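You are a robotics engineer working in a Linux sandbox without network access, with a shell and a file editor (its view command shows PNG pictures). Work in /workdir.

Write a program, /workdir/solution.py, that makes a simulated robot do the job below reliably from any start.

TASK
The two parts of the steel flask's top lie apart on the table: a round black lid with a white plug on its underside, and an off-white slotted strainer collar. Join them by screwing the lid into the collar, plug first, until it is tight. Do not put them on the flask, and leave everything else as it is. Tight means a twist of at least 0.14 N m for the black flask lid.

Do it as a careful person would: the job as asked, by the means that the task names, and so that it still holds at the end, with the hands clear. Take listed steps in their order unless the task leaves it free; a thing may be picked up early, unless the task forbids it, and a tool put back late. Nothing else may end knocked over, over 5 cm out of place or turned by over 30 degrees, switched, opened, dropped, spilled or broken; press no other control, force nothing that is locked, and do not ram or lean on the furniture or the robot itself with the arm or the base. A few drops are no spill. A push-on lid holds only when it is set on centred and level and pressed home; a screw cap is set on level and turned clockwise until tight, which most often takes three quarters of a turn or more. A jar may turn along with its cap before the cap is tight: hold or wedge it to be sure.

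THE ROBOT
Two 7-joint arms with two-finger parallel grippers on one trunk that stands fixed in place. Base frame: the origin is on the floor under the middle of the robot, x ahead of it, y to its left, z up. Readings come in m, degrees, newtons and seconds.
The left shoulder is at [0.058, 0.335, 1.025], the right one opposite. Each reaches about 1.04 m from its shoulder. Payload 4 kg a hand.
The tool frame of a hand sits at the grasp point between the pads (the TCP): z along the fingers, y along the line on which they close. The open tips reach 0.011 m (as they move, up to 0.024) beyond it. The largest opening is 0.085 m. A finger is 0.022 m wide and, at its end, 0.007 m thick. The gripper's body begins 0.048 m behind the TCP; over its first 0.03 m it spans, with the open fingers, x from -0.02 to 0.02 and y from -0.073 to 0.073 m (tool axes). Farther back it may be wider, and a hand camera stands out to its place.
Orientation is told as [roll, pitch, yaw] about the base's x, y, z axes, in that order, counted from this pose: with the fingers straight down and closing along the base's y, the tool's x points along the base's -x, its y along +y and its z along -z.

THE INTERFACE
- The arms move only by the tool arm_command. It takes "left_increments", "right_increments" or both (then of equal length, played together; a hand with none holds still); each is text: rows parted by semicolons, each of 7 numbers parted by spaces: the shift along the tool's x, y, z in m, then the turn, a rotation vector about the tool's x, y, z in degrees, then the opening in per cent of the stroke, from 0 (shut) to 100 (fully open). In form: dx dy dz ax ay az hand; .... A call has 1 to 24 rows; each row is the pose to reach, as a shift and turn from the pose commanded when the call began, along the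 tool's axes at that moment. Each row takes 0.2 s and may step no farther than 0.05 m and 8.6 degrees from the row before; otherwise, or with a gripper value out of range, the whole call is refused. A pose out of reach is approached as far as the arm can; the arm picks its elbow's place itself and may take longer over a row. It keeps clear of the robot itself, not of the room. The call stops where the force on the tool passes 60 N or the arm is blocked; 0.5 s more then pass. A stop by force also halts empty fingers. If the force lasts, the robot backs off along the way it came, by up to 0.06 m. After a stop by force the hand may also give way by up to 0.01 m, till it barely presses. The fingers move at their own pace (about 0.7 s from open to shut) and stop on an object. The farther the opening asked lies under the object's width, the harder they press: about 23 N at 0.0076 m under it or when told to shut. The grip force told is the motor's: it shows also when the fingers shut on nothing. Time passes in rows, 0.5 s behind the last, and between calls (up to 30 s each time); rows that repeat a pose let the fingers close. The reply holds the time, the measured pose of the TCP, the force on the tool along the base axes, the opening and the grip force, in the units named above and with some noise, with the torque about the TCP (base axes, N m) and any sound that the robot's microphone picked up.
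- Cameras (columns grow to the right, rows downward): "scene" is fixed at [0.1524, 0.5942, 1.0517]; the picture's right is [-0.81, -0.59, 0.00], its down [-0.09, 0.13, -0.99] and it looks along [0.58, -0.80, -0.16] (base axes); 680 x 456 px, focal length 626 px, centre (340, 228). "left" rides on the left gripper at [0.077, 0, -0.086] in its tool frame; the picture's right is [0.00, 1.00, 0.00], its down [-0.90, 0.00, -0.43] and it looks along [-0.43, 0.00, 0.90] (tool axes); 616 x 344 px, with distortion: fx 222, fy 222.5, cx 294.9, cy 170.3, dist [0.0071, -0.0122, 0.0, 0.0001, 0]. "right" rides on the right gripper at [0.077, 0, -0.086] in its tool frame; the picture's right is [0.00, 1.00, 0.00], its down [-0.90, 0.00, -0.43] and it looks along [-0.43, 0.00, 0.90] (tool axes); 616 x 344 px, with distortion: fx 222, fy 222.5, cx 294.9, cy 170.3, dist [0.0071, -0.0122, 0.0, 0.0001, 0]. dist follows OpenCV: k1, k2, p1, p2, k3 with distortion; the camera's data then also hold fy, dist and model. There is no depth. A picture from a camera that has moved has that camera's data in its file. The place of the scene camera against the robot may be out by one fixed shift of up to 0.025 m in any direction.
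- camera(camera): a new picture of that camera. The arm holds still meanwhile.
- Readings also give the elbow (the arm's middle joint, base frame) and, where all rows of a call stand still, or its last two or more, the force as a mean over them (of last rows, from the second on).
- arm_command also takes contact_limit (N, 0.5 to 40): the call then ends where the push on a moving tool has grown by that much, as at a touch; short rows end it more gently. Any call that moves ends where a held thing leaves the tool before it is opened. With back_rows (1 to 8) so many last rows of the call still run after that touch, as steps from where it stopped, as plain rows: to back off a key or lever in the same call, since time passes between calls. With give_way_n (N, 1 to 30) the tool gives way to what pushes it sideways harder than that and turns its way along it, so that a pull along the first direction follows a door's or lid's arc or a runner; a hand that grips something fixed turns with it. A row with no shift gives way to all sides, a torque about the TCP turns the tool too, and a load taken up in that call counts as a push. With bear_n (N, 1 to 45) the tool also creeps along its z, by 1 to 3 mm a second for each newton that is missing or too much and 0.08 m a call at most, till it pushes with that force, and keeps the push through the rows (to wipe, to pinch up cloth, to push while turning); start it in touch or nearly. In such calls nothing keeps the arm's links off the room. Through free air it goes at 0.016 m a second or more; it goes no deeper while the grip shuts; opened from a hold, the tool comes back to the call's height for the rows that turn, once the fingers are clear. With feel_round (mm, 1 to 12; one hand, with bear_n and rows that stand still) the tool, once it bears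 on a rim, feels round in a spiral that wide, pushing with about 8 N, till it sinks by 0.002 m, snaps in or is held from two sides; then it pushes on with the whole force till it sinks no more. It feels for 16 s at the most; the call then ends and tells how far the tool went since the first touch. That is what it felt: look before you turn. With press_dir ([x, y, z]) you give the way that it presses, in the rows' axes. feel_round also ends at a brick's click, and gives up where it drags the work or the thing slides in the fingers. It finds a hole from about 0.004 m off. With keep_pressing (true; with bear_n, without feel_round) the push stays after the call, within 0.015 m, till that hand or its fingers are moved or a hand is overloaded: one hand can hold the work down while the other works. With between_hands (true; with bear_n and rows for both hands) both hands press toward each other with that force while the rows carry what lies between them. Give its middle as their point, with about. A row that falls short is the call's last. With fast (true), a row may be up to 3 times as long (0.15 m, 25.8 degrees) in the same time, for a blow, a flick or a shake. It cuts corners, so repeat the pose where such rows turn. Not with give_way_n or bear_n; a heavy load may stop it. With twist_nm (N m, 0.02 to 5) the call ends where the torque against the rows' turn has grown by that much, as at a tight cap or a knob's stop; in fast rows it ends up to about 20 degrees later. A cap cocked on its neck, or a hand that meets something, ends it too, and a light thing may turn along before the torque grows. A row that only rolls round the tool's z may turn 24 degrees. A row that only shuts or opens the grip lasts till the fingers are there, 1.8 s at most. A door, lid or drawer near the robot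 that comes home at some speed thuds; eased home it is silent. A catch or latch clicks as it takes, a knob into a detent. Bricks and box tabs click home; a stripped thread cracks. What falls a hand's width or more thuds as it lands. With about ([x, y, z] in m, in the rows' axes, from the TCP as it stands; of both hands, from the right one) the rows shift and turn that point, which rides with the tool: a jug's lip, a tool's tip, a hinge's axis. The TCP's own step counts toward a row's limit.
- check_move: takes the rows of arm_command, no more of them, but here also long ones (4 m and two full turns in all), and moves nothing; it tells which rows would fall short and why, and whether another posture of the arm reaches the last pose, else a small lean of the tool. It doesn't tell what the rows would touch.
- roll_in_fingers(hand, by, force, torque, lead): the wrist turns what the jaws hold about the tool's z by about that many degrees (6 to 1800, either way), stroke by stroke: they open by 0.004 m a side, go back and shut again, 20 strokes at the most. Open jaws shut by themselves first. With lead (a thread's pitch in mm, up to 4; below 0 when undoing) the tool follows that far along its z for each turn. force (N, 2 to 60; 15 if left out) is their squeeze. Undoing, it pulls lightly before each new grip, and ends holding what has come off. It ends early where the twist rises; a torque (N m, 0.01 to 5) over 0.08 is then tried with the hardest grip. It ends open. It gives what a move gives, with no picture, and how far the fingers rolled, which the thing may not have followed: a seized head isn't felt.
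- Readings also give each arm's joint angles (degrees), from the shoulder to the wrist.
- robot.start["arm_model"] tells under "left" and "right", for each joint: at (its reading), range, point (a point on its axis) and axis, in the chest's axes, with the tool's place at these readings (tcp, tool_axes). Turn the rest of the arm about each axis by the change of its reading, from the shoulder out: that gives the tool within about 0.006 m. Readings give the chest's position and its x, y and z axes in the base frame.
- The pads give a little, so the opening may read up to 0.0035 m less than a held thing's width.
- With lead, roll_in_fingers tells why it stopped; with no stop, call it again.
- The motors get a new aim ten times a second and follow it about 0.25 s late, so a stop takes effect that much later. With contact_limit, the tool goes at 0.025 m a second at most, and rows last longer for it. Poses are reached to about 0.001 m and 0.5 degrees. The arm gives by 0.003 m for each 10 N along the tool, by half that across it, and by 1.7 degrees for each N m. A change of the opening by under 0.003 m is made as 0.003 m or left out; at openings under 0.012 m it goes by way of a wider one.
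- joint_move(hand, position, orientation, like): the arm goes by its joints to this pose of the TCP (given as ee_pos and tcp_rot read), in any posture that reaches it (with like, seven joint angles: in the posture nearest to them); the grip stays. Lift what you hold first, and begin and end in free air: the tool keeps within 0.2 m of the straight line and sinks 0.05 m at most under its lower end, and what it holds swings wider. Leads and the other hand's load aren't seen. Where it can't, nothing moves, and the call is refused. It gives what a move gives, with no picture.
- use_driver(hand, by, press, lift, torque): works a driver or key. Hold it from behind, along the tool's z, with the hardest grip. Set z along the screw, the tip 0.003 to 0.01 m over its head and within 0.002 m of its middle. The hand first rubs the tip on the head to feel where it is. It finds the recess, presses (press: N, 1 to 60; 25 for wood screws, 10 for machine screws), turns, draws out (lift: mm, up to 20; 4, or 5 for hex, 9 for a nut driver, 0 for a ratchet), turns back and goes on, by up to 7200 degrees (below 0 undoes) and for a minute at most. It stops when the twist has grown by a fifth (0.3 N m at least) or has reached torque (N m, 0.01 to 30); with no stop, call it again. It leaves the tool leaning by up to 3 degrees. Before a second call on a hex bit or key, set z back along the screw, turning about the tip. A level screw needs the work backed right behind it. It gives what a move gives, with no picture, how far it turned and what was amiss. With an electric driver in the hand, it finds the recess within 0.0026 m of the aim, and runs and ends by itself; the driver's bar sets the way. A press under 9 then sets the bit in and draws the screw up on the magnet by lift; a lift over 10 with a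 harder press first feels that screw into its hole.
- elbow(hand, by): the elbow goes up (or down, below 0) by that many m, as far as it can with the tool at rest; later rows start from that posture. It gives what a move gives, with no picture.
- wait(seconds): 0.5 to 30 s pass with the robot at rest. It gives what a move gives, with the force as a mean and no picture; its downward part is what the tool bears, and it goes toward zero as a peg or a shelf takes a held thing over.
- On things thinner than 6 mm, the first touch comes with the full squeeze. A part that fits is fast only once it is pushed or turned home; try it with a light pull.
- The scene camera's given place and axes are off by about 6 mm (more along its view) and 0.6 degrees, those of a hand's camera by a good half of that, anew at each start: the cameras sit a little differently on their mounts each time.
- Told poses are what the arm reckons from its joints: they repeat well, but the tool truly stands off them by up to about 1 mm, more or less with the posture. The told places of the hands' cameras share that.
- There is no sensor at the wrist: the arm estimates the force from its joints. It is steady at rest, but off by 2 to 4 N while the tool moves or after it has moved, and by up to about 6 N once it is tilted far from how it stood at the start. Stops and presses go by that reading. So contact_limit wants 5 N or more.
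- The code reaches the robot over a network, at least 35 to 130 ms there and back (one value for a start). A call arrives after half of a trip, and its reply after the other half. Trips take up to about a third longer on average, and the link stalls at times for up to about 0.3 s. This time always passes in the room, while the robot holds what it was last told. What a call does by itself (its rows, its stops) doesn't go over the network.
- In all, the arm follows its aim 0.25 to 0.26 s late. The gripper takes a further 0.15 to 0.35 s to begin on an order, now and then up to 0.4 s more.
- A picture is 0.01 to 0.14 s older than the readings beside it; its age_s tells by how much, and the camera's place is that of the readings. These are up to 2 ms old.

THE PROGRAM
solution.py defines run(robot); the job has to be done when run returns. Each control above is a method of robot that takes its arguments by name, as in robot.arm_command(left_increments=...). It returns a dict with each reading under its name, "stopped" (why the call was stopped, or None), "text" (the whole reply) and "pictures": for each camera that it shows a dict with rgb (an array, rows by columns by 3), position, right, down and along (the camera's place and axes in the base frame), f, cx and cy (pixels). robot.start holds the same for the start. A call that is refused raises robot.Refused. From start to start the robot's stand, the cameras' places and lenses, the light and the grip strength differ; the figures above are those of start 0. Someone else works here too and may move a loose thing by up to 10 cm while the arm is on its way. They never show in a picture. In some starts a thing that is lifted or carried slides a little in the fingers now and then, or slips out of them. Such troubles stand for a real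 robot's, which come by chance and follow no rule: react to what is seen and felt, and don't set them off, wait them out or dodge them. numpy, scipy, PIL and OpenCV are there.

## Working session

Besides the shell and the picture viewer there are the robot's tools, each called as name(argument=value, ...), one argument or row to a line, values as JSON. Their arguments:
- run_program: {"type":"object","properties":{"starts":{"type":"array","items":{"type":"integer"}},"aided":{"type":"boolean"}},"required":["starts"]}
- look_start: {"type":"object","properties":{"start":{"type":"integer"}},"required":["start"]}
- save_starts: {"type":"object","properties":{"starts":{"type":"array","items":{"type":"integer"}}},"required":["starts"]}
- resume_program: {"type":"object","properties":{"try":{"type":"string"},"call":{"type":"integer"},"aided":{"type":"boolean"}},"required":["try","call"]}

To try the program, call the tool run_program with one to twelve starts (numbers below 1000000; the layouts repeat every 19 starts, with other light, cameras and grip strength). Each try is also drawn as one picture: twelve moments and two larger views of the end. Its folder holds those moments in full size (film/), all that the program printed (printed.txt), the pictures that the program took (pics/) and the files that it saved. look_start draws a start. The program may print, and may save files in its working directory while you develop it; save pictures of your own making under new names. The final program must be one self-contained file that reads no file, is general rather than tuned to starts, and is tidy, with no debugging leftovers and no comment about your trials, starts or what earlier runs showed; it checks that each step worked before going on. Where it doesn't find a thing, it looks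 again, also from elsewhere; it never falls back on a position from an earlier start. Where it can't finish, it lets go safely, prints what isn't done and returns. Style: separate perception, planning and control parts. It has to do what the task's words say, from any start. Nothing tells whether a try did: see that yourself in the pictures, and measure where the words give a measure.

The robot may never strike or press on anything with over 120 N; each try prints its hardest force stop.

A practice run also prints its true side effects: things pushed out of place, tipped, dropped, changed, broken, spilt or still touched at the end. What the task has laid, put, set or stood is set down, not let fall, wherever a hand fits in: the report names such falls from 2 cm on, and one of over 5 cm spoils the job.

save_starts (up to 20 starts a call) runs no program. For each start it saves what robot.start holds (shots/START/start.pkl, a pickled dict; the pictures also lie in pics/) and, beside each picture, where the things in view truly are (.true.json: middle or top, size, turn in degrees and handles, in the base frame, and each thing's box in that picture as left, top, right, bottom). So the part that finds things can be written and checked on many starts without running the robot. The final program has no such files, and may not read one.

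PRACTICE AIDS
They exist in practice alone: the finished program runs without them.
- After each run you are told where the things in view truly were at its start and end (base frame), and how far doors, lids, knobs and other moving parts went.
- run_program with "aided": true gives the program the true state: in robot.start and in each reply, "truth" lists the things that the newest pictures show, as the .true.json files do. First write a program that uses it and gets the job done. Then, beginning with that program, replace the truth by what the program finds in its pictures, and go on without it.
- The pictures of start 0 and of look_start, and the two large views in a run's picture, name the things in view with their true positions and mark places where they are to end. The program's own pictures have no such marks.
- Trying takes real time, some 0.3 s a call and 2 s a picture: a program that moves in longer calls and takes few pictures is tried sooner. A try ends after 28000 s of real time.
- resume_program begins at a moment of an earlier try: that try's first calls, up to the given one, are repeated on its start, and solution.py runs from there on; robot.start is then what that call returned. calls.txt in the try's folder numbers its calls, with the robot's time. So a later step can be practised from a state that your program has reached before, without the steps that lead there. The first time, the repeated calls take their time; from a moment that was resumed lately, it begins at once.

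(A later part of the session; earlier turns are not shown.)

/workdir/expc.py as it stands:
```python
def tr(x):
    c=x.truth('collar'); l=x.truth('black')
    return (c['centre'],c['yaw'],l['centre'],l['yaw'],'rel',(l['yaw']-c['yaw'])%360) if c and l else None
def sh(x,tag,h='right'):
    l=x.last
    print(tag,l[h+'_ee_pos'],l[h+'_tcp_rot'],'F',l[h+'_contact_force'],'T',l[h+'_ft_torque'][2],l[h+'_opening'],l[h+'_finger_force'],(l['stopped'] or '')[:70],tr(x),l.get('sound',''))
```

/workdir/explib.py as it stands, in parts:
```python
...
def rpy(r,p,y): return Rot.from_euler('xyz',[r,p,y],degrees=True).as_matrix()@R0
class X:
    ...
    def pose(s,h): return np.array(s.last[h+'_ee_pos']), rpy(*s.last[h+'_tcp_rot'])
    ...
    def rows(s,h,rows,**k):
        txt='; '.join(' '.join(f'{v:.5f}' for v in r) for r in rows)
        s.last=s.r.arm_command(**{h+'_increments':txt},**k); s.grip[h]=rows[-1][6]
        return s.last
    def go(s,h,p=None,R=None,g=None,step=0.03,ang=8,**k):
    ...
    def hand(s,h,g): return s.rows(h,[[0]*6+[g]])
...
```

```bash
cd /workdir; head -14 runs/004_start3/printed.txt | cut -c1-300
```

```text
grip [0.6452, 0.078, 0.7885] [0.2, 0.0, 19.9] F [0.4, 0.1, 1.0] T -0.13 0.0637 21.9  ([0.645, 0.078, 0.77], 30.0, [0.645, 0.078, 0.752], -92.0, 'rel', 238.0) 
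turn8 [0.6457, 0.0781, 0.7883] [0.2, -0.2, -0.1] F [-0.4, -0.8, 7.4] T -0.05 0.0637 21.8  ([0.646, 0.078, 0.77], 10.0, [0.646, 0.078, 0.752], -93.0, 'rel', 257.0) 
turn8 [0.6459, 0.0784, 0.7879] [0.2, -0.2, -20.1] F [-0.9, -0.8, 7.7] T 0.05 0.0637 21.5  ([0.646, 0.079, 0.77], -10.0, [0.646, 0.079, 0.752], -94.0, 'rel', 276.0) 
turn8 [0.6464, 0.0788, 0.7877] [0.1, -0.1, -40.5] F [-1.9, -0.5, 7.2] T -0.11 0.0637 22.3  ([0.646, 0.079, 0.77], -30.0, [0.646, 0.079, 0.753], -96.0, 'rel', 294.0) 
turn8 [0.6467, 0.0783, 0.7877] [0.1, -0.1, -60.3] F [-2.1, -0.3, 7.0] T -0.04 0.0637 22.0  ([0.647, 0.078, 0.77], -50.0, [0.647, 0.078, 0.752], -99.0, 'rel', 311.0) 
turn8 tw0.3 [0.6468, 0.078, 0.7875] [0.2, -0.2, -80.2] F [-1.5, -1.2, 8.4] T -0.02 0.0637 21.7  ([0.647, 0.078, 0.769], -70.0, [0.647, 0.078, 0.752], -100.0, 'rel', 330.0) 
turn8 tw0.2 [0.6473, 0.0787, 0.7875] [0.2, 0.3, -100.0] F [-1.0, -0.3, 7.4] T -0.02 0.0637 21.5  ([0.648, 0.079, 0.769], -90.0, [0.648, 0.079, 0.752], -109.0, 'rel', 341.0) 
turn8 tw0.1 [0.6474, 0.0786, 0.7875] [0.2, 0.3, -105.4] F [-0.9, -0.7, 0.2] T -0.04 0.0637 21.9 stopped in row 3 (right hand): the torque grew by the amount asked; th ([0.648, 0.079, 0.769], -95.0, [0.648, 0.079, 0.753], -114.0, 'rel', 341.0) 
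Traceback (most recent call last):
  File "solution.py", line 47, in run
```

```bash
cd /workdir
tail -4 runs/004_start3/calls.txt
cat > exp3.py <<'E'
def run(robot):
    x=X(robot)
    p,R=x.pose('right')
    l=p
    x.go('right',[l[0],l[1],0.82],g=100)
    x.go('right',[l[0],l[1],0.82],rpy(0,0,25))
    x.hand('right',61)
    robot.camera(camera='scene')
    x.go('right',[l[0],l[1],0.80],rpy(0,0,25),step=0.002,contact_limit=8); sh(x,'rim')
    for n in (20,30,43):
        x.rows('right',[[0,0,0,0,0,0,61] for i in range(1,6)],bear_n=n); sh(x,f'press{n}')
        for tw in (0.5,0.35,0.25,0.15):
            x.rows('right',[[0,0,0,0,0,2*i,61] for i in range(1,11)],bear_n=n,twist_nm=tw); sh(x,f'turn{n} tw{tw}')
        robot.camera(camera='scene')
    x.go('right',x.pose('right')[0]+[0,0,0.1])
E
cat explib.py expc.py exp3.py > solution.py
```

```text
36 46.7 s arm_command
37 49.2 s arm_command
38 50.7 s arm_command
39 51.9 s arm_command
```

resume_program(
  try="004_start3",
  call=39,
  aided=true,
)

```text
start 3: the program ran to its end; ended at 94 s after 24 calls; force stops 0; side effects: flask collar was pushed out of place; picture: runs/005_start3/film.png
truly, at the start (base frame, m): white strainer collar middle [0.686, -0.052, 0.758], turned -90.0 degrees; wipe pack lid middle [0.635, -0.255, 0.79], turned to -0.0 degrees (shut 0.0, open 150.0); wet wipe pack middle [0.635, -0.256, 0.766], turned -158.0 degrees; crumpled wipe middle [0.591, -0.052, 0.748], its own corners [[0.568, 0.014, 0.745], [0.54, -0.071, 0.75], [0.612, -0.13, 0.749], [0.606, 0.031, 0.743]], 51% lying open; black flask lid middle [0.644, 0.078, 0.752], turned -90.0 degrees; used toothpick middle [0.647, 0.002, 0.741], turned -114.0 degrees; steel flask middle [0.821, -0.08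, 0.846], turned 150.0 degrees; folded wipe middle [0.746, 0.084, 0.74], its own corners [[0.811, 0.148, 0.74], [0.778, -0.014, 0.74], [0.72, 0.008, 0.74], [0.805, 0.143, 0.741]], 63% lying open; water bottle middle [0.869, -0.005, 0.829], turned -90.0 degrees
truly, at the end (base frame, m): white strainer collar middle [0.727, 0.15, 0.769], turned 161.0 degrees; black flask lid middle [0.727, 0.15, 0.752], turned 161.0 degrees; folded wipe middle [0.779, 0.079, 0.741], its own corners [[0.861, 0.118, 0.74], [0.778, -0.024, 0.74], [0.73, 0.015, 0.74], [0.854, 0.116, 0.741]], 63% lying open; used toothpick middle [0.647, 0.002, 0.741], turned -114.0 degrees; water bottle middle [0.869, -0.005, 0.829], turned -90.0 degrees; flat remote channel up key middle [0.931, 0.201, 0.754], slid to -0.0 (shut 0.0, open 0.001); steel flask middle [0.821, -0.08, 0.846], turned 150.0 degrees; flat remote channel down key middle [0.929, 0.213, 0.754], slid to -0.0 (shut 0.0, open 0.001); flat remote brighter key middle [0.941, 0.127, 0.754], slid to -0.0 (shut 0.0, open 0.001); flat remote number nine key middle [0.943, 0.115, 0.754], slid to -0.0 (shut 0.0, open 0.001); flat remote number six key middle [0.945, 0.103, 0.754], slid to -0.0 (shut 0.0, open 0.001); crumpled wipe middle [0.591, -0.052, 0.748], its own corners [[0.568, 0.014, 0.745], [0.54, -0.071, 0.75], [0.612, -0.13, 0.749], [0.606, 0.031, 0.743]], 51% lying open; flat remote mute key middle [0.945, 0.203, 0.754], slid to -0.0 (shut 0.0, open 0.001); flat remote back key middle [0.944, 0.215, 0.754], slid to -0.0 (shut 0.0, open 0.001); flat remote number three key middle [0.946, 0.091, 0.754], slid to -0.0 (shut 0.0, open 0.001); battery cover middle [0.963, 0.163, 0.773], turned -75.0 degrees
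truly, parts that move: wipe pack lid turns from 0 (shut) to 150 (open) degrees: -0 at the start, -0 to -0 on the way, -0 at the end; flat remote channel up key slides from 0 (shut) to 1 (open) mm: -0 at the start, -0 to -0 on the way, -0 at the end; flat remote channel down key slides from 0 (shut) to 1 (open) mm: -0 at the start, -0 to -0 on the way, -0 at the end; flat remote brighter key slides from 0 (shut) to 1 (open) mm: -0 at the start, -0 to -0 on the way, -0 at the end; flat remote number nine key slides from 0 (shut) to 1 (open) mm: -0 at the start, -0 to -0 on the way, -0 at the end; flat remote number six key slides from 0 (shut) to 1 (open) mm: -0 at the start, -0 to -0 on the way, -0 at the end; flat remote mute key slides from 0 (shut) to 1 (open) mm: -0 at the start, -0 to -0 on the way, -0 at the end; flat remote back key slides from 0 (shut) to 1 (open) mm: -0 at the start, -0 to -0 on the way, -0 at the end
 tw0.15 [0.6541, 0.0801, 0.8075] [1.0, -1.0, -8.2] F [-0.8, 0.7, 0.3] T -0.05 0.0525 0.1 stopped in row 2 (right hand): the torque grew by the amount asked; th ([0.655, 0.087, 0.769], -126.0, [0.655, 0.087, 0.753], -127.0, 'rel', 359.0) 
press30 [0.6567, 0.0838, 0.8036] [2.7, -1.2, -7.7] F [-8.0, -3.4, 25.6] T 0.26 0.0582 17.2  ([0.657, 0.088, 0.769], -126.0, [0.657, 0.088, 0.753], -127.0, 'rel', 359.0) 
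turn30 tw0.5 [0.659, 0.0919, 0.7992] [4.5, -0.5, -27.5] F [1.1, -0.3, 0.8] T 0.0 0.0528 0.2 stopped in row 10 (right hand): the held thing left the tool; the comm ([0.664, 0.098, 0.769], -147.0, [0.664, 0.098, 0.752], -147.0, 'rel', 0.0) 
turn30 tw0.35 [0.6639, 0.1, 0.7916] [6.4, 0.2, -36.6] F [1.1, -0.5, -0.7] T -0.02 0.0464 0.0 stopped in row 6 (right hand): the torque grew by the amount asked; th ([0.672, 0.109, 0.769], -154.0, [0.672, 0.109, 0.752], -154.0, 'rel', 0.0) 
turn30 tw0.25 [0.6644, 0.1014, 0.7858] [6.5, 0.3, -38.9] F [0.9, 0.4, 1.0] T 0.0 0.0515 0.1 stopped in row 2 (right hand): the torque grew by the amount asked; th ([0.674, 0.113, 0.769], -155.0, [0.674, 0.113, 0.752], -155.0, 'rel', 0.0) 
turn30 tw0.15 [0.6696, 0.1083, 0.784] [8.4, 1.0, -45.4] F [-0.5, -0.6, 1.8] T -0.21 0.0525 0.1 stopped in row 4 (right hand): the torque grew by the amount asked; th ([0.679, 0.117, 0.769], -159.0, [0.679, 0.117, 0.752], -159.0, 'rel', 0.0) 
press43 [0.6765, 0.1147, 0.7805] [10.0, 0.5, -45.1] F [-7.5, -5.9, 29.8] T 0.03 0.0579 8.9  ([0.685, 0.123, 0.769], -159.0, [0.685, 0.123, 0.752], -159.0, 'rel', 0.0) 
turn43 tw0.5 [0.6848, 0.1262, 0.7822] [12.1, 3.5, -64.3] F [-2.5, -1.2, 4.2] T -0.21 0.0538 0.1 stopped in row 10 (right hand): the arm was blocked (hand on something ([0.696, 0.132, 0.769], -178.0, [0.696, 0.132, 0.752], -178.0, 'rel', 0.0) 
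turn43 tw0.35 [0.6996, 0.1385, 0.7781] [14.7, 5.8, -73.9] F [-0.9, 1.0, 3.0] T -0.1 0.0656 1.0 stopped in row 7 (right hand): the torque grew by the amount asked; th ([0.712, 0.142, 0.769], 171.0, [0.712, 0.142, 0.752], 171.0, 'rel', 0.0) 
turn43 tw0.25 [0.7114, 0.1477, 0.7817] [15.5, 7.6, -80.0] F [-1.4, -0.5, 5.0] T -0.28 0.0541 1.2 stopped in row 5 (right hand): the torque grew by the amount asked; th ([0.727, 0.151, 0.769], 164.0, [0.727, 0.151, 0.752], 164.0, 'rel', 0.0) 
turn43 tw0.15 [0.7136, 0.149, 0.7828] [15.4, 8.0, -81.2] F [-0.6, -0.2, 3.2] T -0.06 0.0506 6.1 stopped in row 2 (right hand): the torque grew by the amount asked; th ([0.73, 0.152, 0.769], 162.0, [0.73, 0.152, 0.752], 162.0, 'rel', 0.0)
```

```bash
cd /workdir; head -7 runs/005_start3/printed.txt | cut -c1-300
```

```text
rim [0.6479, 0.0784, 0.8079] [0.0, 0.0, 25.1] F [-0.5, 0.7, 1.4] T 0.1 0.0525 0.6 stopped in row 10 (right hand): the force on the tool changed by as mu ([0.648, 0.079, 0.769], -95.0, [0.648, 0.079, 0.752], -114.0, 'rel', 341.0) 
press20 [0.6483, 0.0795, 0.8073] [-0.1, -0.4, 25.1] F [-5.2, -2.1, 18.8] T 0.04 0.0547 4.8  ([0.649, 0.08, 0.769], -95.0, [0.649, 0.08, 0.752], -114.0, 'rel', 341.0) 
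turn20 tw0.5 [0.6508, 0.0806, 0.8072] [0.4, -0.8, 5.3] F [-2.4, -0.8, 19.6] T 0.09 0.055 5.0  ([0.652, 0.082, 0.769], -115.0, [0.652, 0.082, 0.752], -121.0, 'rel', 354.0) 
turn20 tw0.35 [0.6511, 0.0768, 0.8082] [-0.1, -0.5, -2.6] F [-0.4, 1.1, 0.7] T -0.08 0.0518 0.4 stopped in row 5 (right hand): the held thing left the tool; the comma ([0.652, 0.082, 0.769], -122.0, [0.652, 0.082, 0.753], -123.0, 'rel', 359.0) 
turn20 tw0.25 [0.6544, 0.0793, 0.8084] [0.7, -1.0, -7.4] F [-1.5, -1.2, 3.5] T -0.1 0.048 2.4 stopped in row 4 (right hand): the torque grew by the amount asked; th ([0.655, 0.086, 0.769], -126.0, [0.655, 0.086, 0.752], -127.0, 'rel', 359.0) 
turn20 tw0.15 [0.6541, 0.0801, 0.8075] [1.0, -1.0, -8.2] F [-0.8, 0.7, 0.3] T -0.05 0.0525 0.1 stopped in row 2 (right hand): the torque grew by the amount asked; th ([0.655, 0.087, 0.769], -126.0, [0.655, 0.087, 0.753], -127.0, 'rel', 359.0) 
press30 [0.6567, 0.0838, 0.8036] [2.7, -1.2, -7.7] F [-8.0, -3.4, 25.6] T 0.26 0.0582 17.2  ([0.657, 0.088, 0.769], -126.0, [0.657, 0.088, 0.753], -127.0, 'rel', 359.0) 
```

```bash
cd /workdir
cat > kin.py <<'E'
import numpy as np, pickle
from scipy.spatial.transform import Rotation as Rot
from scipy.optimize import least_squares
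class Arm:
    def __init__(s,start,h):
        m=start['arm_model'][h]; s.at=np.array(m['at']); s.rng=np.array(m['range']); s.pt=np.array(m['point'])+start['chest position']
        s.ax=np.array(m['axis']); s.ax/=np.linalg.norm(s.ax,axis=1)[:,None]; s.tcp=np.array(m['tcp'])+start['chest position']; s.R=np.array(m['tool_axes']).T
    def fk(s,q):
        R=np.eye(3); t=np.zeros(3); pts=[]
        for i in range(7):
            pts.append(R@s.pt[i]+t)
            Ri=Rot.from_rotvec(s.ax[i]*np.radians(q[i]-s.at[i])).as_matrix()
            t=t+R@(s.pt[i]-Ri@s.pt[i]); R=R@Ri
        return R@s.tcp+t,R@s.R,pts
    def ik(s,p,R,q0):
        def f(q):
            a,B,_=s.fk(q)
            return np.r_[(a-p)*1000,np.degrees(Rot.from_matrix(B@R.T).as_rotvec())*5,(q-q0)*0.005]
        q0=np.clip(q0,s.rng[:,0]+.1,s.rng[:,1]-.1)
        r=least_squares(f,q0,bounds=(s.rng[:,0],s.rng[:,1]))
        return r.x,np.linalg.norm(r.fun[:6])
def ori(az,tilt):
    a,b=np.radians([az,tilt]); v=np.array([np.cos(a),np.sin(a),0]); up=np.array([0,0,1.])
    z=-v*np.sin(b)-up*np.cos(b); x=v*np.cos(b)-up*np.sin(b)
    return np.c_[x,np.cross(z,x),z]
if __name__=='__main__':
    st=pickle.load(open('shots/3/start.pkl','rb'))
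    L,Rr=Arm(st,'left'),Arm(st,'right')
    np.set_printoptions(precision=0,suppress=True)
    for lid in [(0.644,0.078),(0.694,0.128)]:
        for u in (60,75,90,110,135,160,180):
            for dq in(0,-300):
                q,e=L.ik(np.r_[lid,0.758],ori(u+180,-70),L.at+[0,0,0,0,0,0,dq]); print('hold',lid,u,q,round(e,1),np.round(L.fk(q)[2][3]*100))
        for v in (180,200,220,240,260,280):
            for dq in(0,-300):
                q,e=Rr.ik(np.r_[lid,0.79],ori(v,25),Rr.at+[0,0,0,0,0,0,dq]); print('screw',lid,v,q,round(e,1))
E
python3 kin.py
```

```text
hold (0.644, 0.078) 60 [   2.  102.  112.    2. -175.  112.  112.] 8.2 [47. 33. 93.]
hold (0.644, 0.078) 60 [  14.   79.   35.   78.  -90.  103. -175.] 163.1 [ 46.  24. 110.]
hold (0.644, 0.078) 75 [-16.  91. -44.  44. -20.  77. 119.] 0.0 [ 46.  45. 102.]
hold (0.644, 0.078) 75 [   1.   75.   10.   89.  -90.   81. -175.] 139.4 [ 47.  33. 114.]
hold (0.644, 0.078) 90 [-24.  86. -44.  68. -31.  52. 126.] 0.0 [ 44.  51. 106.]
hold (0.644, 0.078) 90 [ -18.   76.  -23.   97.  -90.   48. -175.] 99.8 [ 45.  46. 113.]
hold (0.644, 0.078) 110 [-37.  94. -62.  92. -26.  14. 126.] 0.0 [ 39.  59. 100.]
hold (0.644, 0.078) 110 [ -34.   88.  -53.   99.  -89.   16. -175.] 26.4 [ 41.  57. 105.]
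hold (0.644, 0.078) 135 [-37. 104. -69. 112.   5. -34.  96.] 0.0 [38. 59. 93.]
hold (0.644, 0.078) 135 [-39. 110. -76. 112. 175.  34. -68.] 0.0 [36. 59. 89.]
hold (0.644, 0.078) 160 [-20. 106. -68. 118.   6. -80.  82.] 0.0 [44. 48. 92.]
hold (0.644, 0.078) 160 [  20.   70.   -8.  119.  175.   79. -173.] 0.0 [ 43.  20. 117.]
hold (0.644, 0.078) 180 [ 45.  69.   6. 112. 139.  67. 175.] 0.0 [ 34.   6. 118.]
hold (0.644, 0.078) 180 [  26.   71.  -19.  112.  144.   82. -166.] 0.0 [ 42.  16. 116.]
screw (0.644, 0.078) 180 [ 31.  60. -24.  68.  54.  47. 105.] 0.0
screw (0.644, 0.078) 180 [  73.   84.   91.   75.  -88.   67. -175.] 17.2
screw (0.644, 0.078) 200 [ 24.  58. -29.  74.  55.  38. 124.] 0.0
screw (0.644, 0.078) 200 [  54.   57.   31.   75.  -34.   31. -175.] 0.0
screw (0.644, 0.078) 220 [ 15.  60. -38.  75.  53.  35. 150.] 0.0
screw (0.644, 0.078) 220 [  31.   54.   -5.   76.    2.   25. -175.] 0.0
screw (0.644, 0.078) 240 [  5.  69. -58.  71.  60.  44. 175.] 0.0
screw (0.644, 0.078) 240 [  12.   62.  -37.   71.   33.   34. -170.] 0.0
screw (0.644, 0.078) 260 [ -2.  85. -87.  78.  92.  61. 175.] 54.4
screw (0.644, 0.078) 260 [   8.   68.  -48.   62.   32.   46. -144.] 0.0
screw (0.644, 0.078) 280 [ -2.  74. -66.  90.  91.  39. 175.] 123.3
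screw (0.644, 0.078) 280 [   9.   74.  -53.   48.   30.   62. -118.] 0.0
hold (0.694, 0.128) 60 [  -2.  101.  114.    2. -175.  111.  113.] 44.1 [47. 36. 94.]
hold (0.694, 0.128) 60 [   9.   80.   38.   72.  -90.  104. -175.] 186.5 [ 47.  27. 109.]
hold (0.694, 0.128) 75 [-10. 101. -54.  10. -10.  99. 112.] 0.0 [47. 41. 95.]
hold (0.694, 0.128) 75 [  -1.   76.   14.   84.  -90.   84. -175.] 164.6 [ 47.  35. 113.]
hold (0.694, 0.128) 90 [-23.  89. -44.  52. -25.  65. 119.] 0.0 [ 44.  50. 103.]
hold (0.694, 0.128) 90 [ -18.   76.  -18.   93.  -90.   53. -175.] 127.5 [ 44.  46. 113.]
hold (0.694, 0.128) 110 [-34.  88. -52.  80. -37.  30. 130.] 0.0 [ 40.  57. 105.]
hold (0.694, 0.128) 110 [ -35.   87.  -52.   95.  -89.   18. -175.] 56.0 [ 40.  58. 105.]
hold (0.694, 0.128) 135 [-42. 103. -71. 103.  -1. -20. 102.] 0.0 [36. 61. 94.]
hold (0.694, 0.128) 135 [-42. 105. -74. 103. 171.  21. -68.] 0.0 [35. 61. 92.]
hold (0.694, 0.128) 160 [-28. 103. -68. 113.   5. -67.  82.] 0.0 [42. 53. 94.]
hold (0.694, 0.128) 160 [  18.   69.   -4.  114.  175.   73. -175.] 23.3 [ 43.  21. 118.]
hold (0.694, 0.128) 180 [ 35.  69.   7. 110. 149.  66. 175.] 0.0 [ 38.  11. 118.]
hold (0.694, 0.128) 180 [  17.   71.  -19.  110.  152.   78. -163.] 0.0 [ 44.  22. 116.]
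screw (0.694, 0.128) 180 [ 35.  70. -25.  44.  48.  57. 117.] 0.0
screw (0.694, 0.128) 180 [  68.   83.   86.   66.  -88.   62. -175.] 49.1
screw (0.694, 0.128) 200 [ 28.  67. -30.  52.  49.  47. 136.] 0.0
screw (0.694, 0.128) 200 [  56.   70.   49.   55.  -50.   48. -175.] 0.0
screw (0.694, 0.128) 220 [ 21.  68. -39.  54.  47.  44. 161.] 0.0
screw (0.694, 0.128) 220 [  34.   63.   -3.   55.    1.   37. -175.] 0.0
screw (0.694, 0.128) 240 [ 10.  88. -92.  53.  92.  67. 175.] 9.9
screw (0.694, 0.128) 240 [  18.   70.  -38.   49.   32.   46. -165.] 0.0
screw (0.694, 0.128) 260 [  5.  84. -82.  68.  92.  57. 175.] 78.3
screw (0.694, 0.128) 260 [  17.   76.  -46.   37.   29.   59. -137.] 0.0
screw (0.694, 0.128) 280 [  5.  75. -63.  80.  91.  35. 175.] 144.4
screw (0.694, 0.128) 280 [  26.   87.  -61.    2.   37.   84. -107.] 0.7
```

```bash
cd /workdir; cat > exp4.py <<'E'
def run(robot):
    x=X(robot)
    sc=robot.start['pictures']['scene']
    P=sc['position']+sc['along']*0.62; P[2]=0.90; P=np.array([0.58,0.17,0.88])
    d=P-sc['position']; az=np.degrees(np.arctan2(d[1],d[0]))
    x.go('right',[0.45,-0.3,1.05])
    for k,y in enumerate((az-90-180,az-180,)):
        x.go('left',P,rpy(0,0,((y+180)%360)-180))
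        x.hand('left',86)
        r=robot.camera(camera='scene'); print(json.dumps([x.last['left_ee_pos'],x.last['left_tcp_rot']]))
E
cat explib.py expc.py exp4.py > solution.py
```

```text
(no output)
```

run_program(
  starts=[3],
)

```text
start 3: the program ran to its end; ended at 9 s after 7 calls; force stops 0; side effects: none; picture: runs/006_start3/film.png
truly, at the start (base frame, m): white strainer collar middle [0.686, -0.052, 0.758], turned -90.0 degrees; wipe pack lid middle [0.635, -0.255, 0.79], turned to -0.0 degrees (shut 0.0, open 150.0); wet wipe pack middle [0.635, -0.256, 0.766], turned -158.0 degrees; crumpled wipe middle [0.591, -0.052, 0.748], its own corners [[0.568, 0.014, 0.745], [0.54, -0.071, 0.75], [0.612, -0.13, 0.749], [0.606, 0.031, 0.743]], 51% lying open; black flask lid middle [0.644, 0.078, 0.752], turned -90.0 degrees; used toothpick middle [0.647, 0.002, 0.741], turned -114.0 degrees; steel flask middle [0.821, -0.08, 0.846], turned 150.0 degrees; folded wipe middle [0.746, 0.084, 0.74], its own corners [[0.811, 0.148, 0.74], [0.778, -0.014, 0.74], [0.72, 0.008, 0.74], [0.805, 0.143, 0.741]], 63% lying open; water bottle middle [0.869, -0.005, 0.829], turned -90.0 degrees
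truly, at the end (base frame, m): white strainer collar middle [0.686, -0.052, 0.758], turned -90.0 degrees; black flask lid middle [0.644, 0.078, 0.752], turned -90.0 degrees; used toothpick middle [0.647, 0.002, 0.741], turned -114.0 degrees; folded wipe middle [0.746, 0.084, 0.74], its own corners [[0.811, 0.148, 0.74], [0.778, -0.014, 0.74], [0.72, 0.008, 0.74], [0.805, 0.143, 0.741]], 63% lying open; crumpled wipe middle [0.591, -0.052, 0.748], its own corners [[0.568, 0.014, 0.745], [0.54, -0.071, 0.75], [0.612, -0.13, 0.749], [0.606, 0.031, 0.743]], 51% lying open; wipe pack lid middle [0.635, -0.255, 0.79], turned to -0.0 degrees (shut 0.0, open 150.0); water bottle middle [0.869, -0.005, 0.829], turned -90.0 degrees; wet wipe pack middle [0.635, -0.256, 0.766], turned -158.0 degrees; steel flask middle [0.821, -0.08, 0.846], turned 150.0 degrees; flat remote control middle [0.951, 0.159, 0.747], turned -82.0 degrees; battery cover middle [0.963, 0.163, 0.773], turned -75.0 degrees; rounded remote control middle [0.975, 0.118, 0.765], turned -75.0 degrees
truly, parts that move: wipe pack lid turns from 0 (shut) to 150 (open) degrees: -0 at the start, -0 to -0 on the way, -0 at the end
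[[0.5682, 0.1717, 0.9071], [-0.2, 0.0, -63.4]]
[[0.58, 0.1701, 0.8802], [0.3, -0.1, 11.7]]
```

```bash
cd /workdir; ls runs/006_start3/pics; cat > ov.py <<'E'
import json,numpy as np,cv2,glob
from explib import rpy
fs=sorted(glob.glob('runs/006_start3/pics/00[1-9]_scene.png'))
poses=[json.loads(l) for l in open('runs/006_start3/printed.txt')]
out=[]
for f,(p,r),ax in zip(fs,poses,(0,1)):
    c=json.load(open(f[:-3]+'json')); im=cv2.imread(f); S=3
    im=cv2.resize(im,None,fx=S,fy=S,interpolation=cv2.INTER_CUBIC); im=(255*(im/255.)**0.6).astype(np.uint8)
    R=rpy(*r)
    def pr(t):
        d=np.array(p)+R@t-c['position']; z=d@c['along']
        return (int((c['cx']+c['f']*(d@c['right'])/z)*S),int((c['cy']+c['f']*(d@c['down'])/z)*S))
    for a in np.arange(-0.12,0.121,0.02):
        e=np.zeros(3); e[ax]=a
        cv2.line(im,pr(e+[0,0,0.02]),pr(e+[0,0,-0.22]),(0,255,0),1); cv2.putText(im,str(int(round(a*1000))),pr(e+[0,0,0.03]),0,0.5,(0,255,255),1)
    for z in np.arange(-0.22,0.021,0.02):
        e=np.zeros(3); e[ax]=0.12
        cv2.line(im,pr(e+[0,0,z]),pr(-e+[0,0,z]),(0,255,0),1); cv2.putText(im,str(int(round(z*1000))),pr(-e+[0,0,z]),0,0.5,(0,255,255),1)
    u,v=pr(np.array([0,0,-0.09])); im=cv2.copyMakeBorder(im,500,500,500,500,0)
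    out.append(im[v:v+1000,u+50:u+950])
cv2.imwrite('pics/ov.jpg',np.hstack(out))
E
python3 ov.py
```

```text
000_left.json
000_left.png
000_right.json
000_right.png
000_scene.json
000_scene.png
005_scene.json
005_scene.png
008_scene.json
008_scene.png
```

View /workdir/pics/ov.jpg

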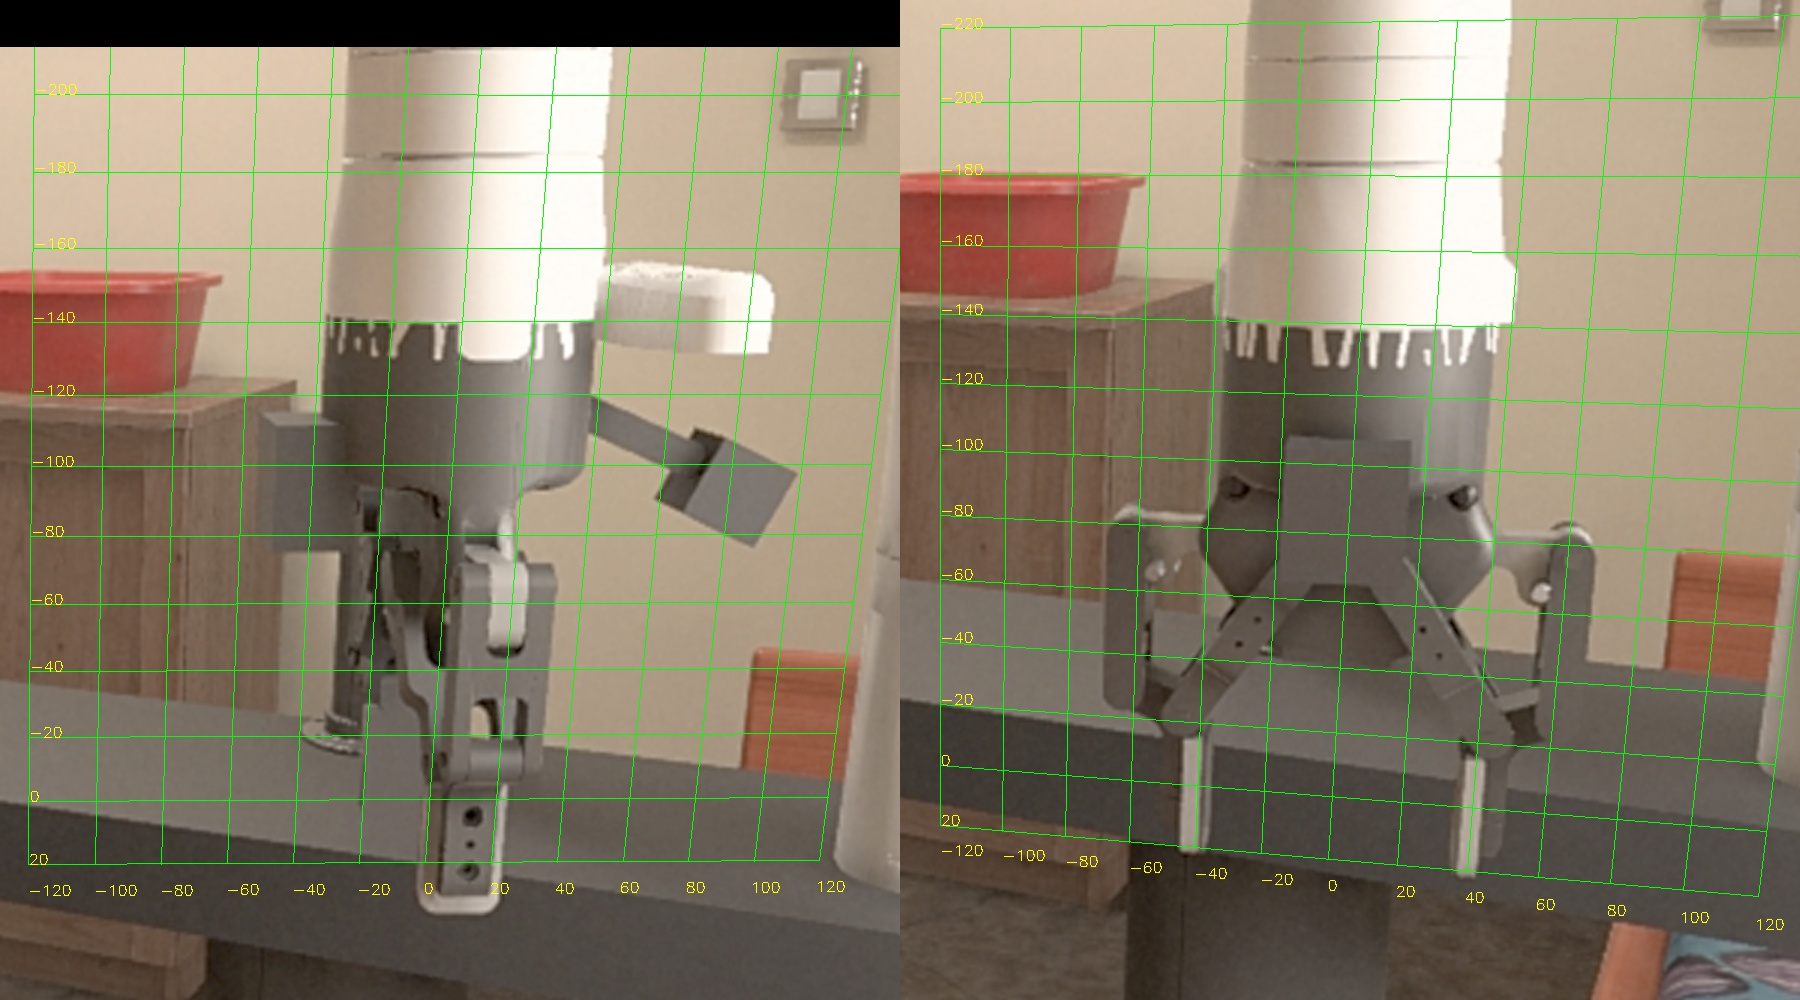

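```bash
cd /workdir
cat > col.py <<'E'
import numpy as np
from scipy.spatial import cKDTree
from kin import ori
def tip(w): return 0.0113+np.sqrt(.057**2-(w/2-.0047)**2)-.0427
def box(x,y,z,s=0.002):
    g=[np.linspace(min(a),max(a),max(2,int(abs(a[1]-a[0])/s)+1)) for a in (x,y,z)]
    P=np.stack(np.meshgrid(*g,indexing='ij'),-1); m=np.ones(P.shape[:3],bool); m[1:-1,1:-1,1:-1]=False
    return P[m]
def hand(w):
    t=tip(w); parts={}
    f=[box((-.011,.011),(w/2,w/2+.007),(t-.0375,t),.001),box((-.008,.008),(w/2+.007,w/2+.014),(t-.04,t-.003),.001)]
    l=[box((-.0135,.0135),(w/2+.002,w/2+.03),(t-.036,t-.055)),box((-.0135,.0135),(w/2+.015,min(.073,w/2+.035)),(t-.045,-.085))]
    for a in np.linspace(0,1,20):
        y=(w/2+.008)*(1-a)+.013*a; z=(t-.042)*(1-a)-.07*a
        l.append(box((-.0195,.0195),(y-.006,y+.006),(z-.004,z+.004),.004))
    for n,v in (('finger',f),('link',l)):
        v=np.vstack(v); parts[n]=np.vstack([v,v*[1,-1,1]])
    a=np.linspace(0,2*np.pi,60)
    parts['body']=np.vstack([box((-.02,.02),(-.04,.04),(-.048,-.09),.003)]+[np.c_[.04*np.cos(a),.04*np.sin(a),a*0+z] for z in np.arange(-.3,-.088,.004)])
    parts['block']=box((-.055,-.03),(-.018,.018),(-.078,-.117),.003)
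    c=box((-.014,.014),(-.021,.021),(-.026,0),.003); s,k=.43,.903
    parts['cam']=np.c_[.077+k*c[:,0]-s*c[:,2],c[:,1],-.086+s*c[:,0]+k*c[:,2]]
    parts['white']=box((.03,.09),(-.046,.046),(-.135,-.158),.004)
    return parts
def place(w,R,ptip):
    o=ptip-R[:,2]*tip(w)
    return {n:v@R.T+o for n,v in hand(w).items()},o
if __name__=='__main__':
    for al in (25,30):
        R=ori(180,al-90); a=np.radians(al)
        low=np.array([0.001,0,0.743]); H,o=place(.073,R,low+R[:,0]*.011)
        print('alpha',al,'tcp',o.round(4),{n:round(v[:,2].min(),3) for n,v in H.items()})
        T={n:cKDTree(v) for n,v in H.items()}
        for be in (20,30,40):
            for zt in (0.775,):
                row=[]
                for ph in (0,10,20,30,45,60,75,90):
                    best=(1,)
                    for w in (.064,.072):
                        R2=ori(180+ph,be); S,o2=place(w,R2,np.array([0,0,zt])-R2[:,2]*(tip(.064)-tip(w)))
                        for n,v in S.items():
                            for m,t in T.items():
                                d=t.query(v,distance_upper_bound=.04)[0].min()
                                if d<best[0]: best=(d,n[:2]+'-'+m[:2])
                    row.append(f'{ph}:{best[0]*1000:.0f}{best[1]}')
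                print('  lean',be,zt,' '.join(row),'low',round(min(v[:,2].min() for n,v in S.items() if n!='finger'),3))
E
python3 col.py
```

```text
alpha 25 tcp [ 0.0108 -0.      0.7597] {'finger': np.float64(0.743), 'link': np.float64(0.751), 'body': np.float64(0.762), 'block': np.float64(0.743), 'cam': np.float64(0.857), 'white': np.float64(0.844)}
  lean 20 0.775 0:6fi-fi 10:4fi-fi 20:1fi-li 30:0fi-fi 45:0fi-fi 60:0fi-li 75:0fi-li 90:0fi-bo low 0.806
  lean 30 0.775 0:6fi-fi 10:4fi-fi 20:1fi-fi 30:0fi-fi 45:0fi-fi 60:0fi-li 75:0fi-li 90:0fi-li low 0.8
  lean 40 0.775 0:5fi-fi 10:2fi-fi 20:0fi-fi 30:0fi-fi 45:0fi-fi 60:0fi-li 75:0fi-bo 90:0fi-bo low 0.793
alpha 30 tcp [ 0.0093 -0.      0.7605] {'finger': np.float64(0.743), 'link': np.float64(0.755), 'body': np.float64(0.767), 'block': np.float64(0.752), 'cam': np.float64(0.862), 'white': np.float64(0.854)}
  lean 20 0.775 0:4fi-fi 10:1fi-fi 20:0fi-fi 30:0fi-fi 45:0fi-li 60:0fi-li 75:0fi-li 90:0fi-bo low 0.806
  lean 30 0.775 0:6fi-fi 10:3fi-fi 20:0fi-fi 30:0fi-fi 45:0fi-fi 60:0fi-li 75:0li-bo 90:0fi-bo low 0.8
  lean 40 0.775 0:4fi-fi 10:1fi-fi 20:0fi-fi 30:0fi-fi 45:0fi-li 60:0fi-li 75:0fi-li 90:0fi-li low 0.793
```

```bash
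cd /workdir
cat > exp5.py <<'E'
def run(robot):
    x=X(robot)
    p,R=x.pose('right')
    l=np.array([0.648,0.079])
    x.go('right',[l[0],l[1],0.83],g=100)
    x.go('right',[l[0],l[1],0.83],rpy(0,0,25))
    x.hand('right',16)
    robot.camera(camera='scene')
    x.go('right',[l[0],l[1],0.785],rpy(0,0,25),step=0.002,contact_limit=8); sh(x,'floor')
    x.hand('right',60); sh(x,'spread')
    robot.camera(camera='right')
    for n in (10,20,30,43):
        x.rows('right',[[0,0,0,0,0,0,60] for i in range(1,6)],bear_n=n); sh(x,f'press{n}')
        for tw in (0.6,0.4,0.25):
            x.rows('right',[[0,0,0,0,0,2*i,60] for i in range(1,11)],bear_n=n,twist_nm=tw); sh(x,f'turn{n} tw{tw}')
    robot.camera(camera='scene')
    x.hand('right',16)
    x.go('right',x.pose('right')[0]+[0,0,0.1])
E
cat explib.py expc.py exp5.py > solution.py
```

```text
(no output)
```

resume_program(
  try="004_start3",
  call=39,
  aided=true,
)

```text
start 3: the program ran to its end; ended at 110 s after 26 calls; force stops 0; side effects: flask collar on the floor; flask lid on the floor; flask collar was pushed out of place; flask collar was dropped, not set down; picture: runs/007_start3/film.png
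truly, at the start (base frame, m): white strainer collar middle [0.686, -0.052, 0.758], turned -90.0 degrees; wipe pack lid middle [0.635, -0.255, 0.79], turned to -0.0 degrees (shut 0.0, open 150.0); wet wipe pack middle [0.635, -0.256, 0.766], turned -158.0 degrees; crumpled wipe middle [0.591, -0.052, 0.748], its own corners [[0.568, 0.014, 0.745], [0.54, -0.071, 0.75], [0.612, -0.13, 0.749], [0.606, 0.031, 0.743]], 51% lying open; black flask lid middle [0.644, 0.078, 0.752], turned -90.0 degrees; used toothpick middle [0.647, 0.002, 0.741], turned -114.0 degrees; steel flask middle [0.821, -0.08, 0.846], turned 150.0 degrees; folded wipe middle [0.746, 0.084, 0.74], its own corners [[0.811, 0.148, 0.74], [0.778, -0.014, 0.74], [0.72, 0.008, 0.74], [0.805, 0.143, 0.741]], 63% lying open; water bottle middle [0.869, -0.005, 0.829], turned -90.0 degrees
truly, at the end (base frame, m): white strainer collar middle [0.648, 0.118, 0.843], turned 98.0 degrees; black flask lid middle [0.649, 0.119, 0.826], turned 98.0 degrees; folded wipe middle [0.746, 0.084, 0.74], its own corners [[0.811, 0.148, 0.74], [0.778, -0.014, 0.74], [0.72, 0.008, 0.74], [0.805, 0.143, 0.741]], 63% lying open; used toothpick middle [0.647, 0.002, 0.741], turned -114.0 degrees; crumpled wipe middle [0.591, -0.052, 0.748], its own corners [[0.568, 0.014, 0.745], [0.54, -0.071, 0.75], [0.612, -0.13, 0.749], [0.606, 0.031, 0.743]], 51% lying open; water bottle middle [0.869, -0.005, 0.829], turned -90.0 degrees; steel flask middle [0.821, -0.08, 0.846], turned 150.0 degrees; flat remote control middle [0.951, 0.159, 0.747], turned -82.0 degrees; battery cover middle [0.963, 0.163, 0.773], turned -75.0 degrees; rounded remote control middle [0.975, 0.118, 0.765], turned -75.0 degrees; wipe pack lid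 middle [0.635, -0.255, 0.79], turned to -0.0 degrees (shut 0.0, open 150.0); wet wipe pack middle [0.635, -0.256, 0.766], turned -158.0 degrees
truly, parts that move: wipe pack lid turns from 0 (shut) to 150 (open) degrees: -0 at the start, -0 to -0 on the way, -0 at the end
.5, -1.3, 10.0] T 0.06 0.0509 0.1  ([0.649, 0.076, 0.769], -154.0, [0.649, 0.076, 0.752], -171.0, 'rel', 343.0) 
press20 [0.6511, 0.0808, 0.7832] [0.8, 0.0, -35.0] F [-0.1, 0.2, 17.5] T 0.06 0.0557 1.9  ([0.649, 0.077, 0.769], -155.0, [0.649, 0.077, 0.752], -171.0, 'rel', 344.0) 
turn20 tw0.6 [0.6506, 0.0805, 0.7718] [0.4, 0.3, -55.1] F [0.1, 0.4, 12.1] T -0.1 0.0845 0.0  ([0.637, 0.071, 0.769], -172.0, [0.637, 0.071, 0.752], 180.0, 'rel', 352.0) 
turn20 tw0.4 [0.6527, 0.0802, 0.7761] [0.8, 0.2, -60.6] F [-1.2, -0.6, 5.8] T -0.28 0.0806 1.6 stopped in row 4 (right hand): the torque grew by the amount asked; th ([0.637, 0.071, 0.769], -177.0, [0.637, 0.071, 0.752], 175.0, 'rel', 352.0) 
turn20 tw0.25 [0.6553, 0.0813, 0.7786] [1.2, 0.2, -63.3] F [-1.4, 0.9, 6.5] T -0.12 0.0784 3.0 stopped in row 3 (right hand): the torque grew by the amount asked; th ([0.639, 0.073, 0.769], 180.0, [0.639, 0.073, 0.752], 172.0, 'rel', 352.0) 
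press30 [0.6591, 0.0834, 0.7683] [1.7, 0.2, -63.4] F [1.4, 1.0, 20.4] T 0.03 0.0838 0.0  ([0.64, 0.074, 0.769], -180.0, [0.64, 0.074, 0.752], 172.0, 'rel', 352.0) 
turn30 tw0.6 [0.6608, 0.0822, 0.7675] [1.4, 1.1, -82.7] F [0.5, -3.7, 29.3] T 0.35 0.0845 0.1  ([0.639, 0.079, 0.769], 161.0, [0.639, 0.079, 0.752], 161.0, 'rel', 0.0) 
turn30 tw0.4 [0.6605, 0.0843, 0.7672] [0.8, 1.8, -102.4] F [0.8, -1.9, 30.4] T 0.33 0.0845 0.0  ([0.639, 0.088, 0.769], 142.0, [0.639, 0.088, 0.752], 142.0, 'rel', 0.0) 
turn30 tw0.25 [0.6603, 0.0858, 0.7669] [0.2, 2.5, -122.6] F [-2.8, -3.8, 30.3] T 0.25 0.0845 0.1  ([0.642, 0.096, 0.769], 122.0, [0.642, 0.096, 0.752], 122.0, 'rel', 0.0) 
press43 [0.6605, 0.0862, 0.7666] [-0.1, 2.9, -122.8] F [-10.3, -8.6, 43.2] T 0.18 0.0845 0.1  ([0.642, 0.097, 0.769], 122.0, [0.642, 0.097, 0.752], 122.0, 'rel', 0.0) 
turn43 tw0.6 [0.6643, 0.0899, 0.7663] [-1.4, 3.5, -142.5] F [0.6, 0.3, 2.6] T 0.05 0.0851 0.9 stopped in row 10 (right hand): the arm was blocked; the commanded pos ([0.648, 0.107, 0.769], 102.0, [0.648, 0.107, 0.753], 102.0, 'rel', 0.0) 
turn43 tw0.4 [0.6639, 0.093, 0.7731] [-1.6, 3.9, -142.4] F [-0.1, 0.9, 3.9] T -0.2 0.0589 1.4 stopped in row 1 (right hand): the held thing left the tool; the comma ([0.652, 0.105, 0.769], 102.0, [0.652, 0.105, 0.752], 102.0, 'rel', 0.0) 
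turn43 tw0.25 [0.6642, 0.0948, 0.7718] [-2.2, 4.2, -143.8] F [0.1, -0.5, 3.4] T -0.12 0.0544 1.9 stopped in row 2 (right hand): the torque grew by the amount asked; th ([0.654, 0.105, 0.769], 102.0, [0.654, 0.105, 0.752], 102.0, 'rel', 0.0)
```

```bash
cd /workdir; head -8 runs/007_start3/printed.txt | cut -c1-300
```

```text
floor [0.6481, 0.0787, 0.7926] [0.3, 0.0, 25.2] F [-0.3, 0.6, 1.2] T 0.01 0.0141 0.4 stopped in row 23 (right hand): the force on the tool changed by as mu ([0.648, 0.079, 0.769], -95.0, [0.648, 0.079, 0.752], -114.0, 'rel', 341.0) 
spread [0.6478, 0.0789, 0.7921] [0.3, 0.0, 25.2] F [0.1, 1.2, 0.2] T 0.08 0.055 0.0  ([0.65, 0.079, 0.771], -96.0, [0.651, 0.079, 0.754], -115.0, 'rel', 341.0) 
press10 [0.649, 0.0802, 0.7914] [0.4, -0.4, 25.2] F [-0.8, 0.8, 8.7] T 0.03 0.0509 0.0  ([0.65, 0.08, 0.769], -97.0, [0.65, 0.08, 0.752], -115.0, 'rel', 342.0) 
turn10 tw0.6 [0.6494, 0.0802, 0.7899] [0.5, -0.3, 5.1] F [1.1, 0.6, 9.5] T 0.07 0.0509 0.1  ([0.651, 0.079, 0.769], -116.0, [0.651, 0.079, 0.752], -132.0, 'rel', 344.0) 
turn10 tw0.4 [0.6499, 0.0801, 0.7891] [0.5, 0.1, -14.5] F [-1.0, 0.8, 10.2] T 0.01 0.0512 0.1  ([0.65, 0.078, 0.769], -135.0, [0.65, 0.078, 0.752], -151.0, 'rel', 344.0) 
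turn10 tw0.25 [0.6498, 0.0794, 0.7885] [0.3, 0.1, -34.8] F [-0.5, -1.3, 10.0] T 0.06 0.0509 0.1  ([0.649, 0.076, 0.769], -154.0, [0.649, 0.076, 0.752], -171.0, 'rel', 343.0) 
press20 [0.6511, 0.0808, 0.7832] [0.8, 0.0, -35.0] F [-0.1, 0.2, 17.5] T 0.06 0.0557 1.9  ([0.649, 0.077, 0.769], -155.0, [0.649, 0.077, 0.752], -171.0, 'rel', 344.0) 
turn20 tw0.6 [0.6506, 0.0805, 0.7718] [0.4, 0.3, -55.1] F [0.1, 0.4, 12.1] T -0.1 0.0845 0.0  ([0.637, 0.071, 0.769], -172.0, [0.637, 0.071, 0.752], 180.0, 'rel', 352.0) 
```

```bash
cd /workdir
cat > exp6.py <<'E'
def run(robot):
    x=X(robot)
    p,R=x.pose('right')
    x.go('right',[p[0],p[1],0.88]); x.go('right',[0.70,-0.42,0.88]); x.go('right',[0.70,-0.42,0.79])
    x.go('right',[0.70,-0.42,0.77],step=0.002,contact_limit=8); sh(x,'down')
    x.hand('right',100)
    x.go('right',x.pose('right')[0]+[0,0,0.1])
E
cat explib.py expc.py exp6.py > solution.py
```

```text
(no output)
```

resume_program(
  try="002_start3",
  call=8,
  aided=true,
)

```text
start 3: the program ran to its end; ended at 22 s after 6 calls; force stops 0; side effects: none; picture: runs/008_start3/film.png
truly, at the start (base frame, m): white strainer collar middle [0.686, -0.052, 0.758], turned -90.0 degrees; wipe pack lid middle [0.635, -0.255, 0.79], turned to -0.0 degrees (shut 0.0, open 150.0); wet wipe pack middle [0.635, -0.256, 0.766], turned -158.0 degrees; crumpled wipe middle [0.591, -0.052, 0.748], its own corners [[0.568, 0.014, 0.745], [0.54, -0.071, 0.75], [0.612, -0.13, 0.749], [0.606, 0.031, 0.743]], 51% lying open; black flask lid middle [0.644, 0.078, 0.752], turned -90.0 degrees; used toothpick middle [0.647, 0.002, 0.741], turned -114.0 degrees; steel flask middle [0.821, -0.08, 0.846], turned 150.0 degrees; folded wipe middle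 [0.746, 0.084, 0.74], its own corners [[0.811, 0.148, 0.74], [0.778, -0.014, 0.74], [0.72, 0.008, 0.74], [0.805, 0.143, 0.741]], 63% lying open; water bottle middle [0.869, -0.005, 0.829], turned -90.0 degrees
truly, at the end (base frame, m): white strainer collar middle [0.673, -0.056, 0.758], turned -90.0 degrees; wipe pack lid middle [0.635, -0.255, 0.79], turned to -0.0 degrees (shut 0.0, open 150.0); steel cup middle [0.865, -0.373, 0.766], turned -90.0 degrees; wet wipe pack middle [0.635, -0.256, 0.766], turned -158.0 degrees; black flask lid middle [0.644, 0.078, 0.752], turned -90.0 degrees; steel flask middle [0.821, -0.08, 0.846], turned 150.0 degrees; used toothpick middle [0.647, 0.002, 0.741], turned -114.0 degrees; white bottle cap middle [1.03, -0.3, 0.748], turned -90.0 degrees; crumpled wipe middle [0.591, -0.052, 0.748], its own corners [[0.568, 0.014, 0.745], [0.54, -0.071, 0.75], [0.612, -0.13, 0.749], [0.606, 0.031, 0.743]], 51% lying open; folded wipe middle [0.746, 0.084, 0.74], its own corners [[0.811, 0.148, 0.74], [0.778, -0.014, 0.74], [0.72, 0.008, 0.74], [0.805, 0.143, 0.741]], 63% lying open; frosted bottle middle [1.011, -0.135, 0.821], turned -90.0 degrees
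truly, parts that move: wipe pack lid turns from 0 (shut) to 150 (open) degrees: -0 at the start, -0 to -0 on the way, -0 at the end
down [0.6997, -0.4197, 0.7696] [0.1, -0.1, 0.0] F [-0.2, 0.1, 1.1] T 0.07 0.0637 0.1  ([0.673, -0.056, 0.758], -90.0, [0.644, 0.078, 0.752], -90.0, 'rel', 0.0)
```

```bash
cd /workdir; sed -i "s/    p,R=x.pose('right')/    p,R=x.pose('right'); x.grip['right']=0/" exp6.py; cat explib.py expc.py exp6.py > solution.py
```

```text
(no output)
```

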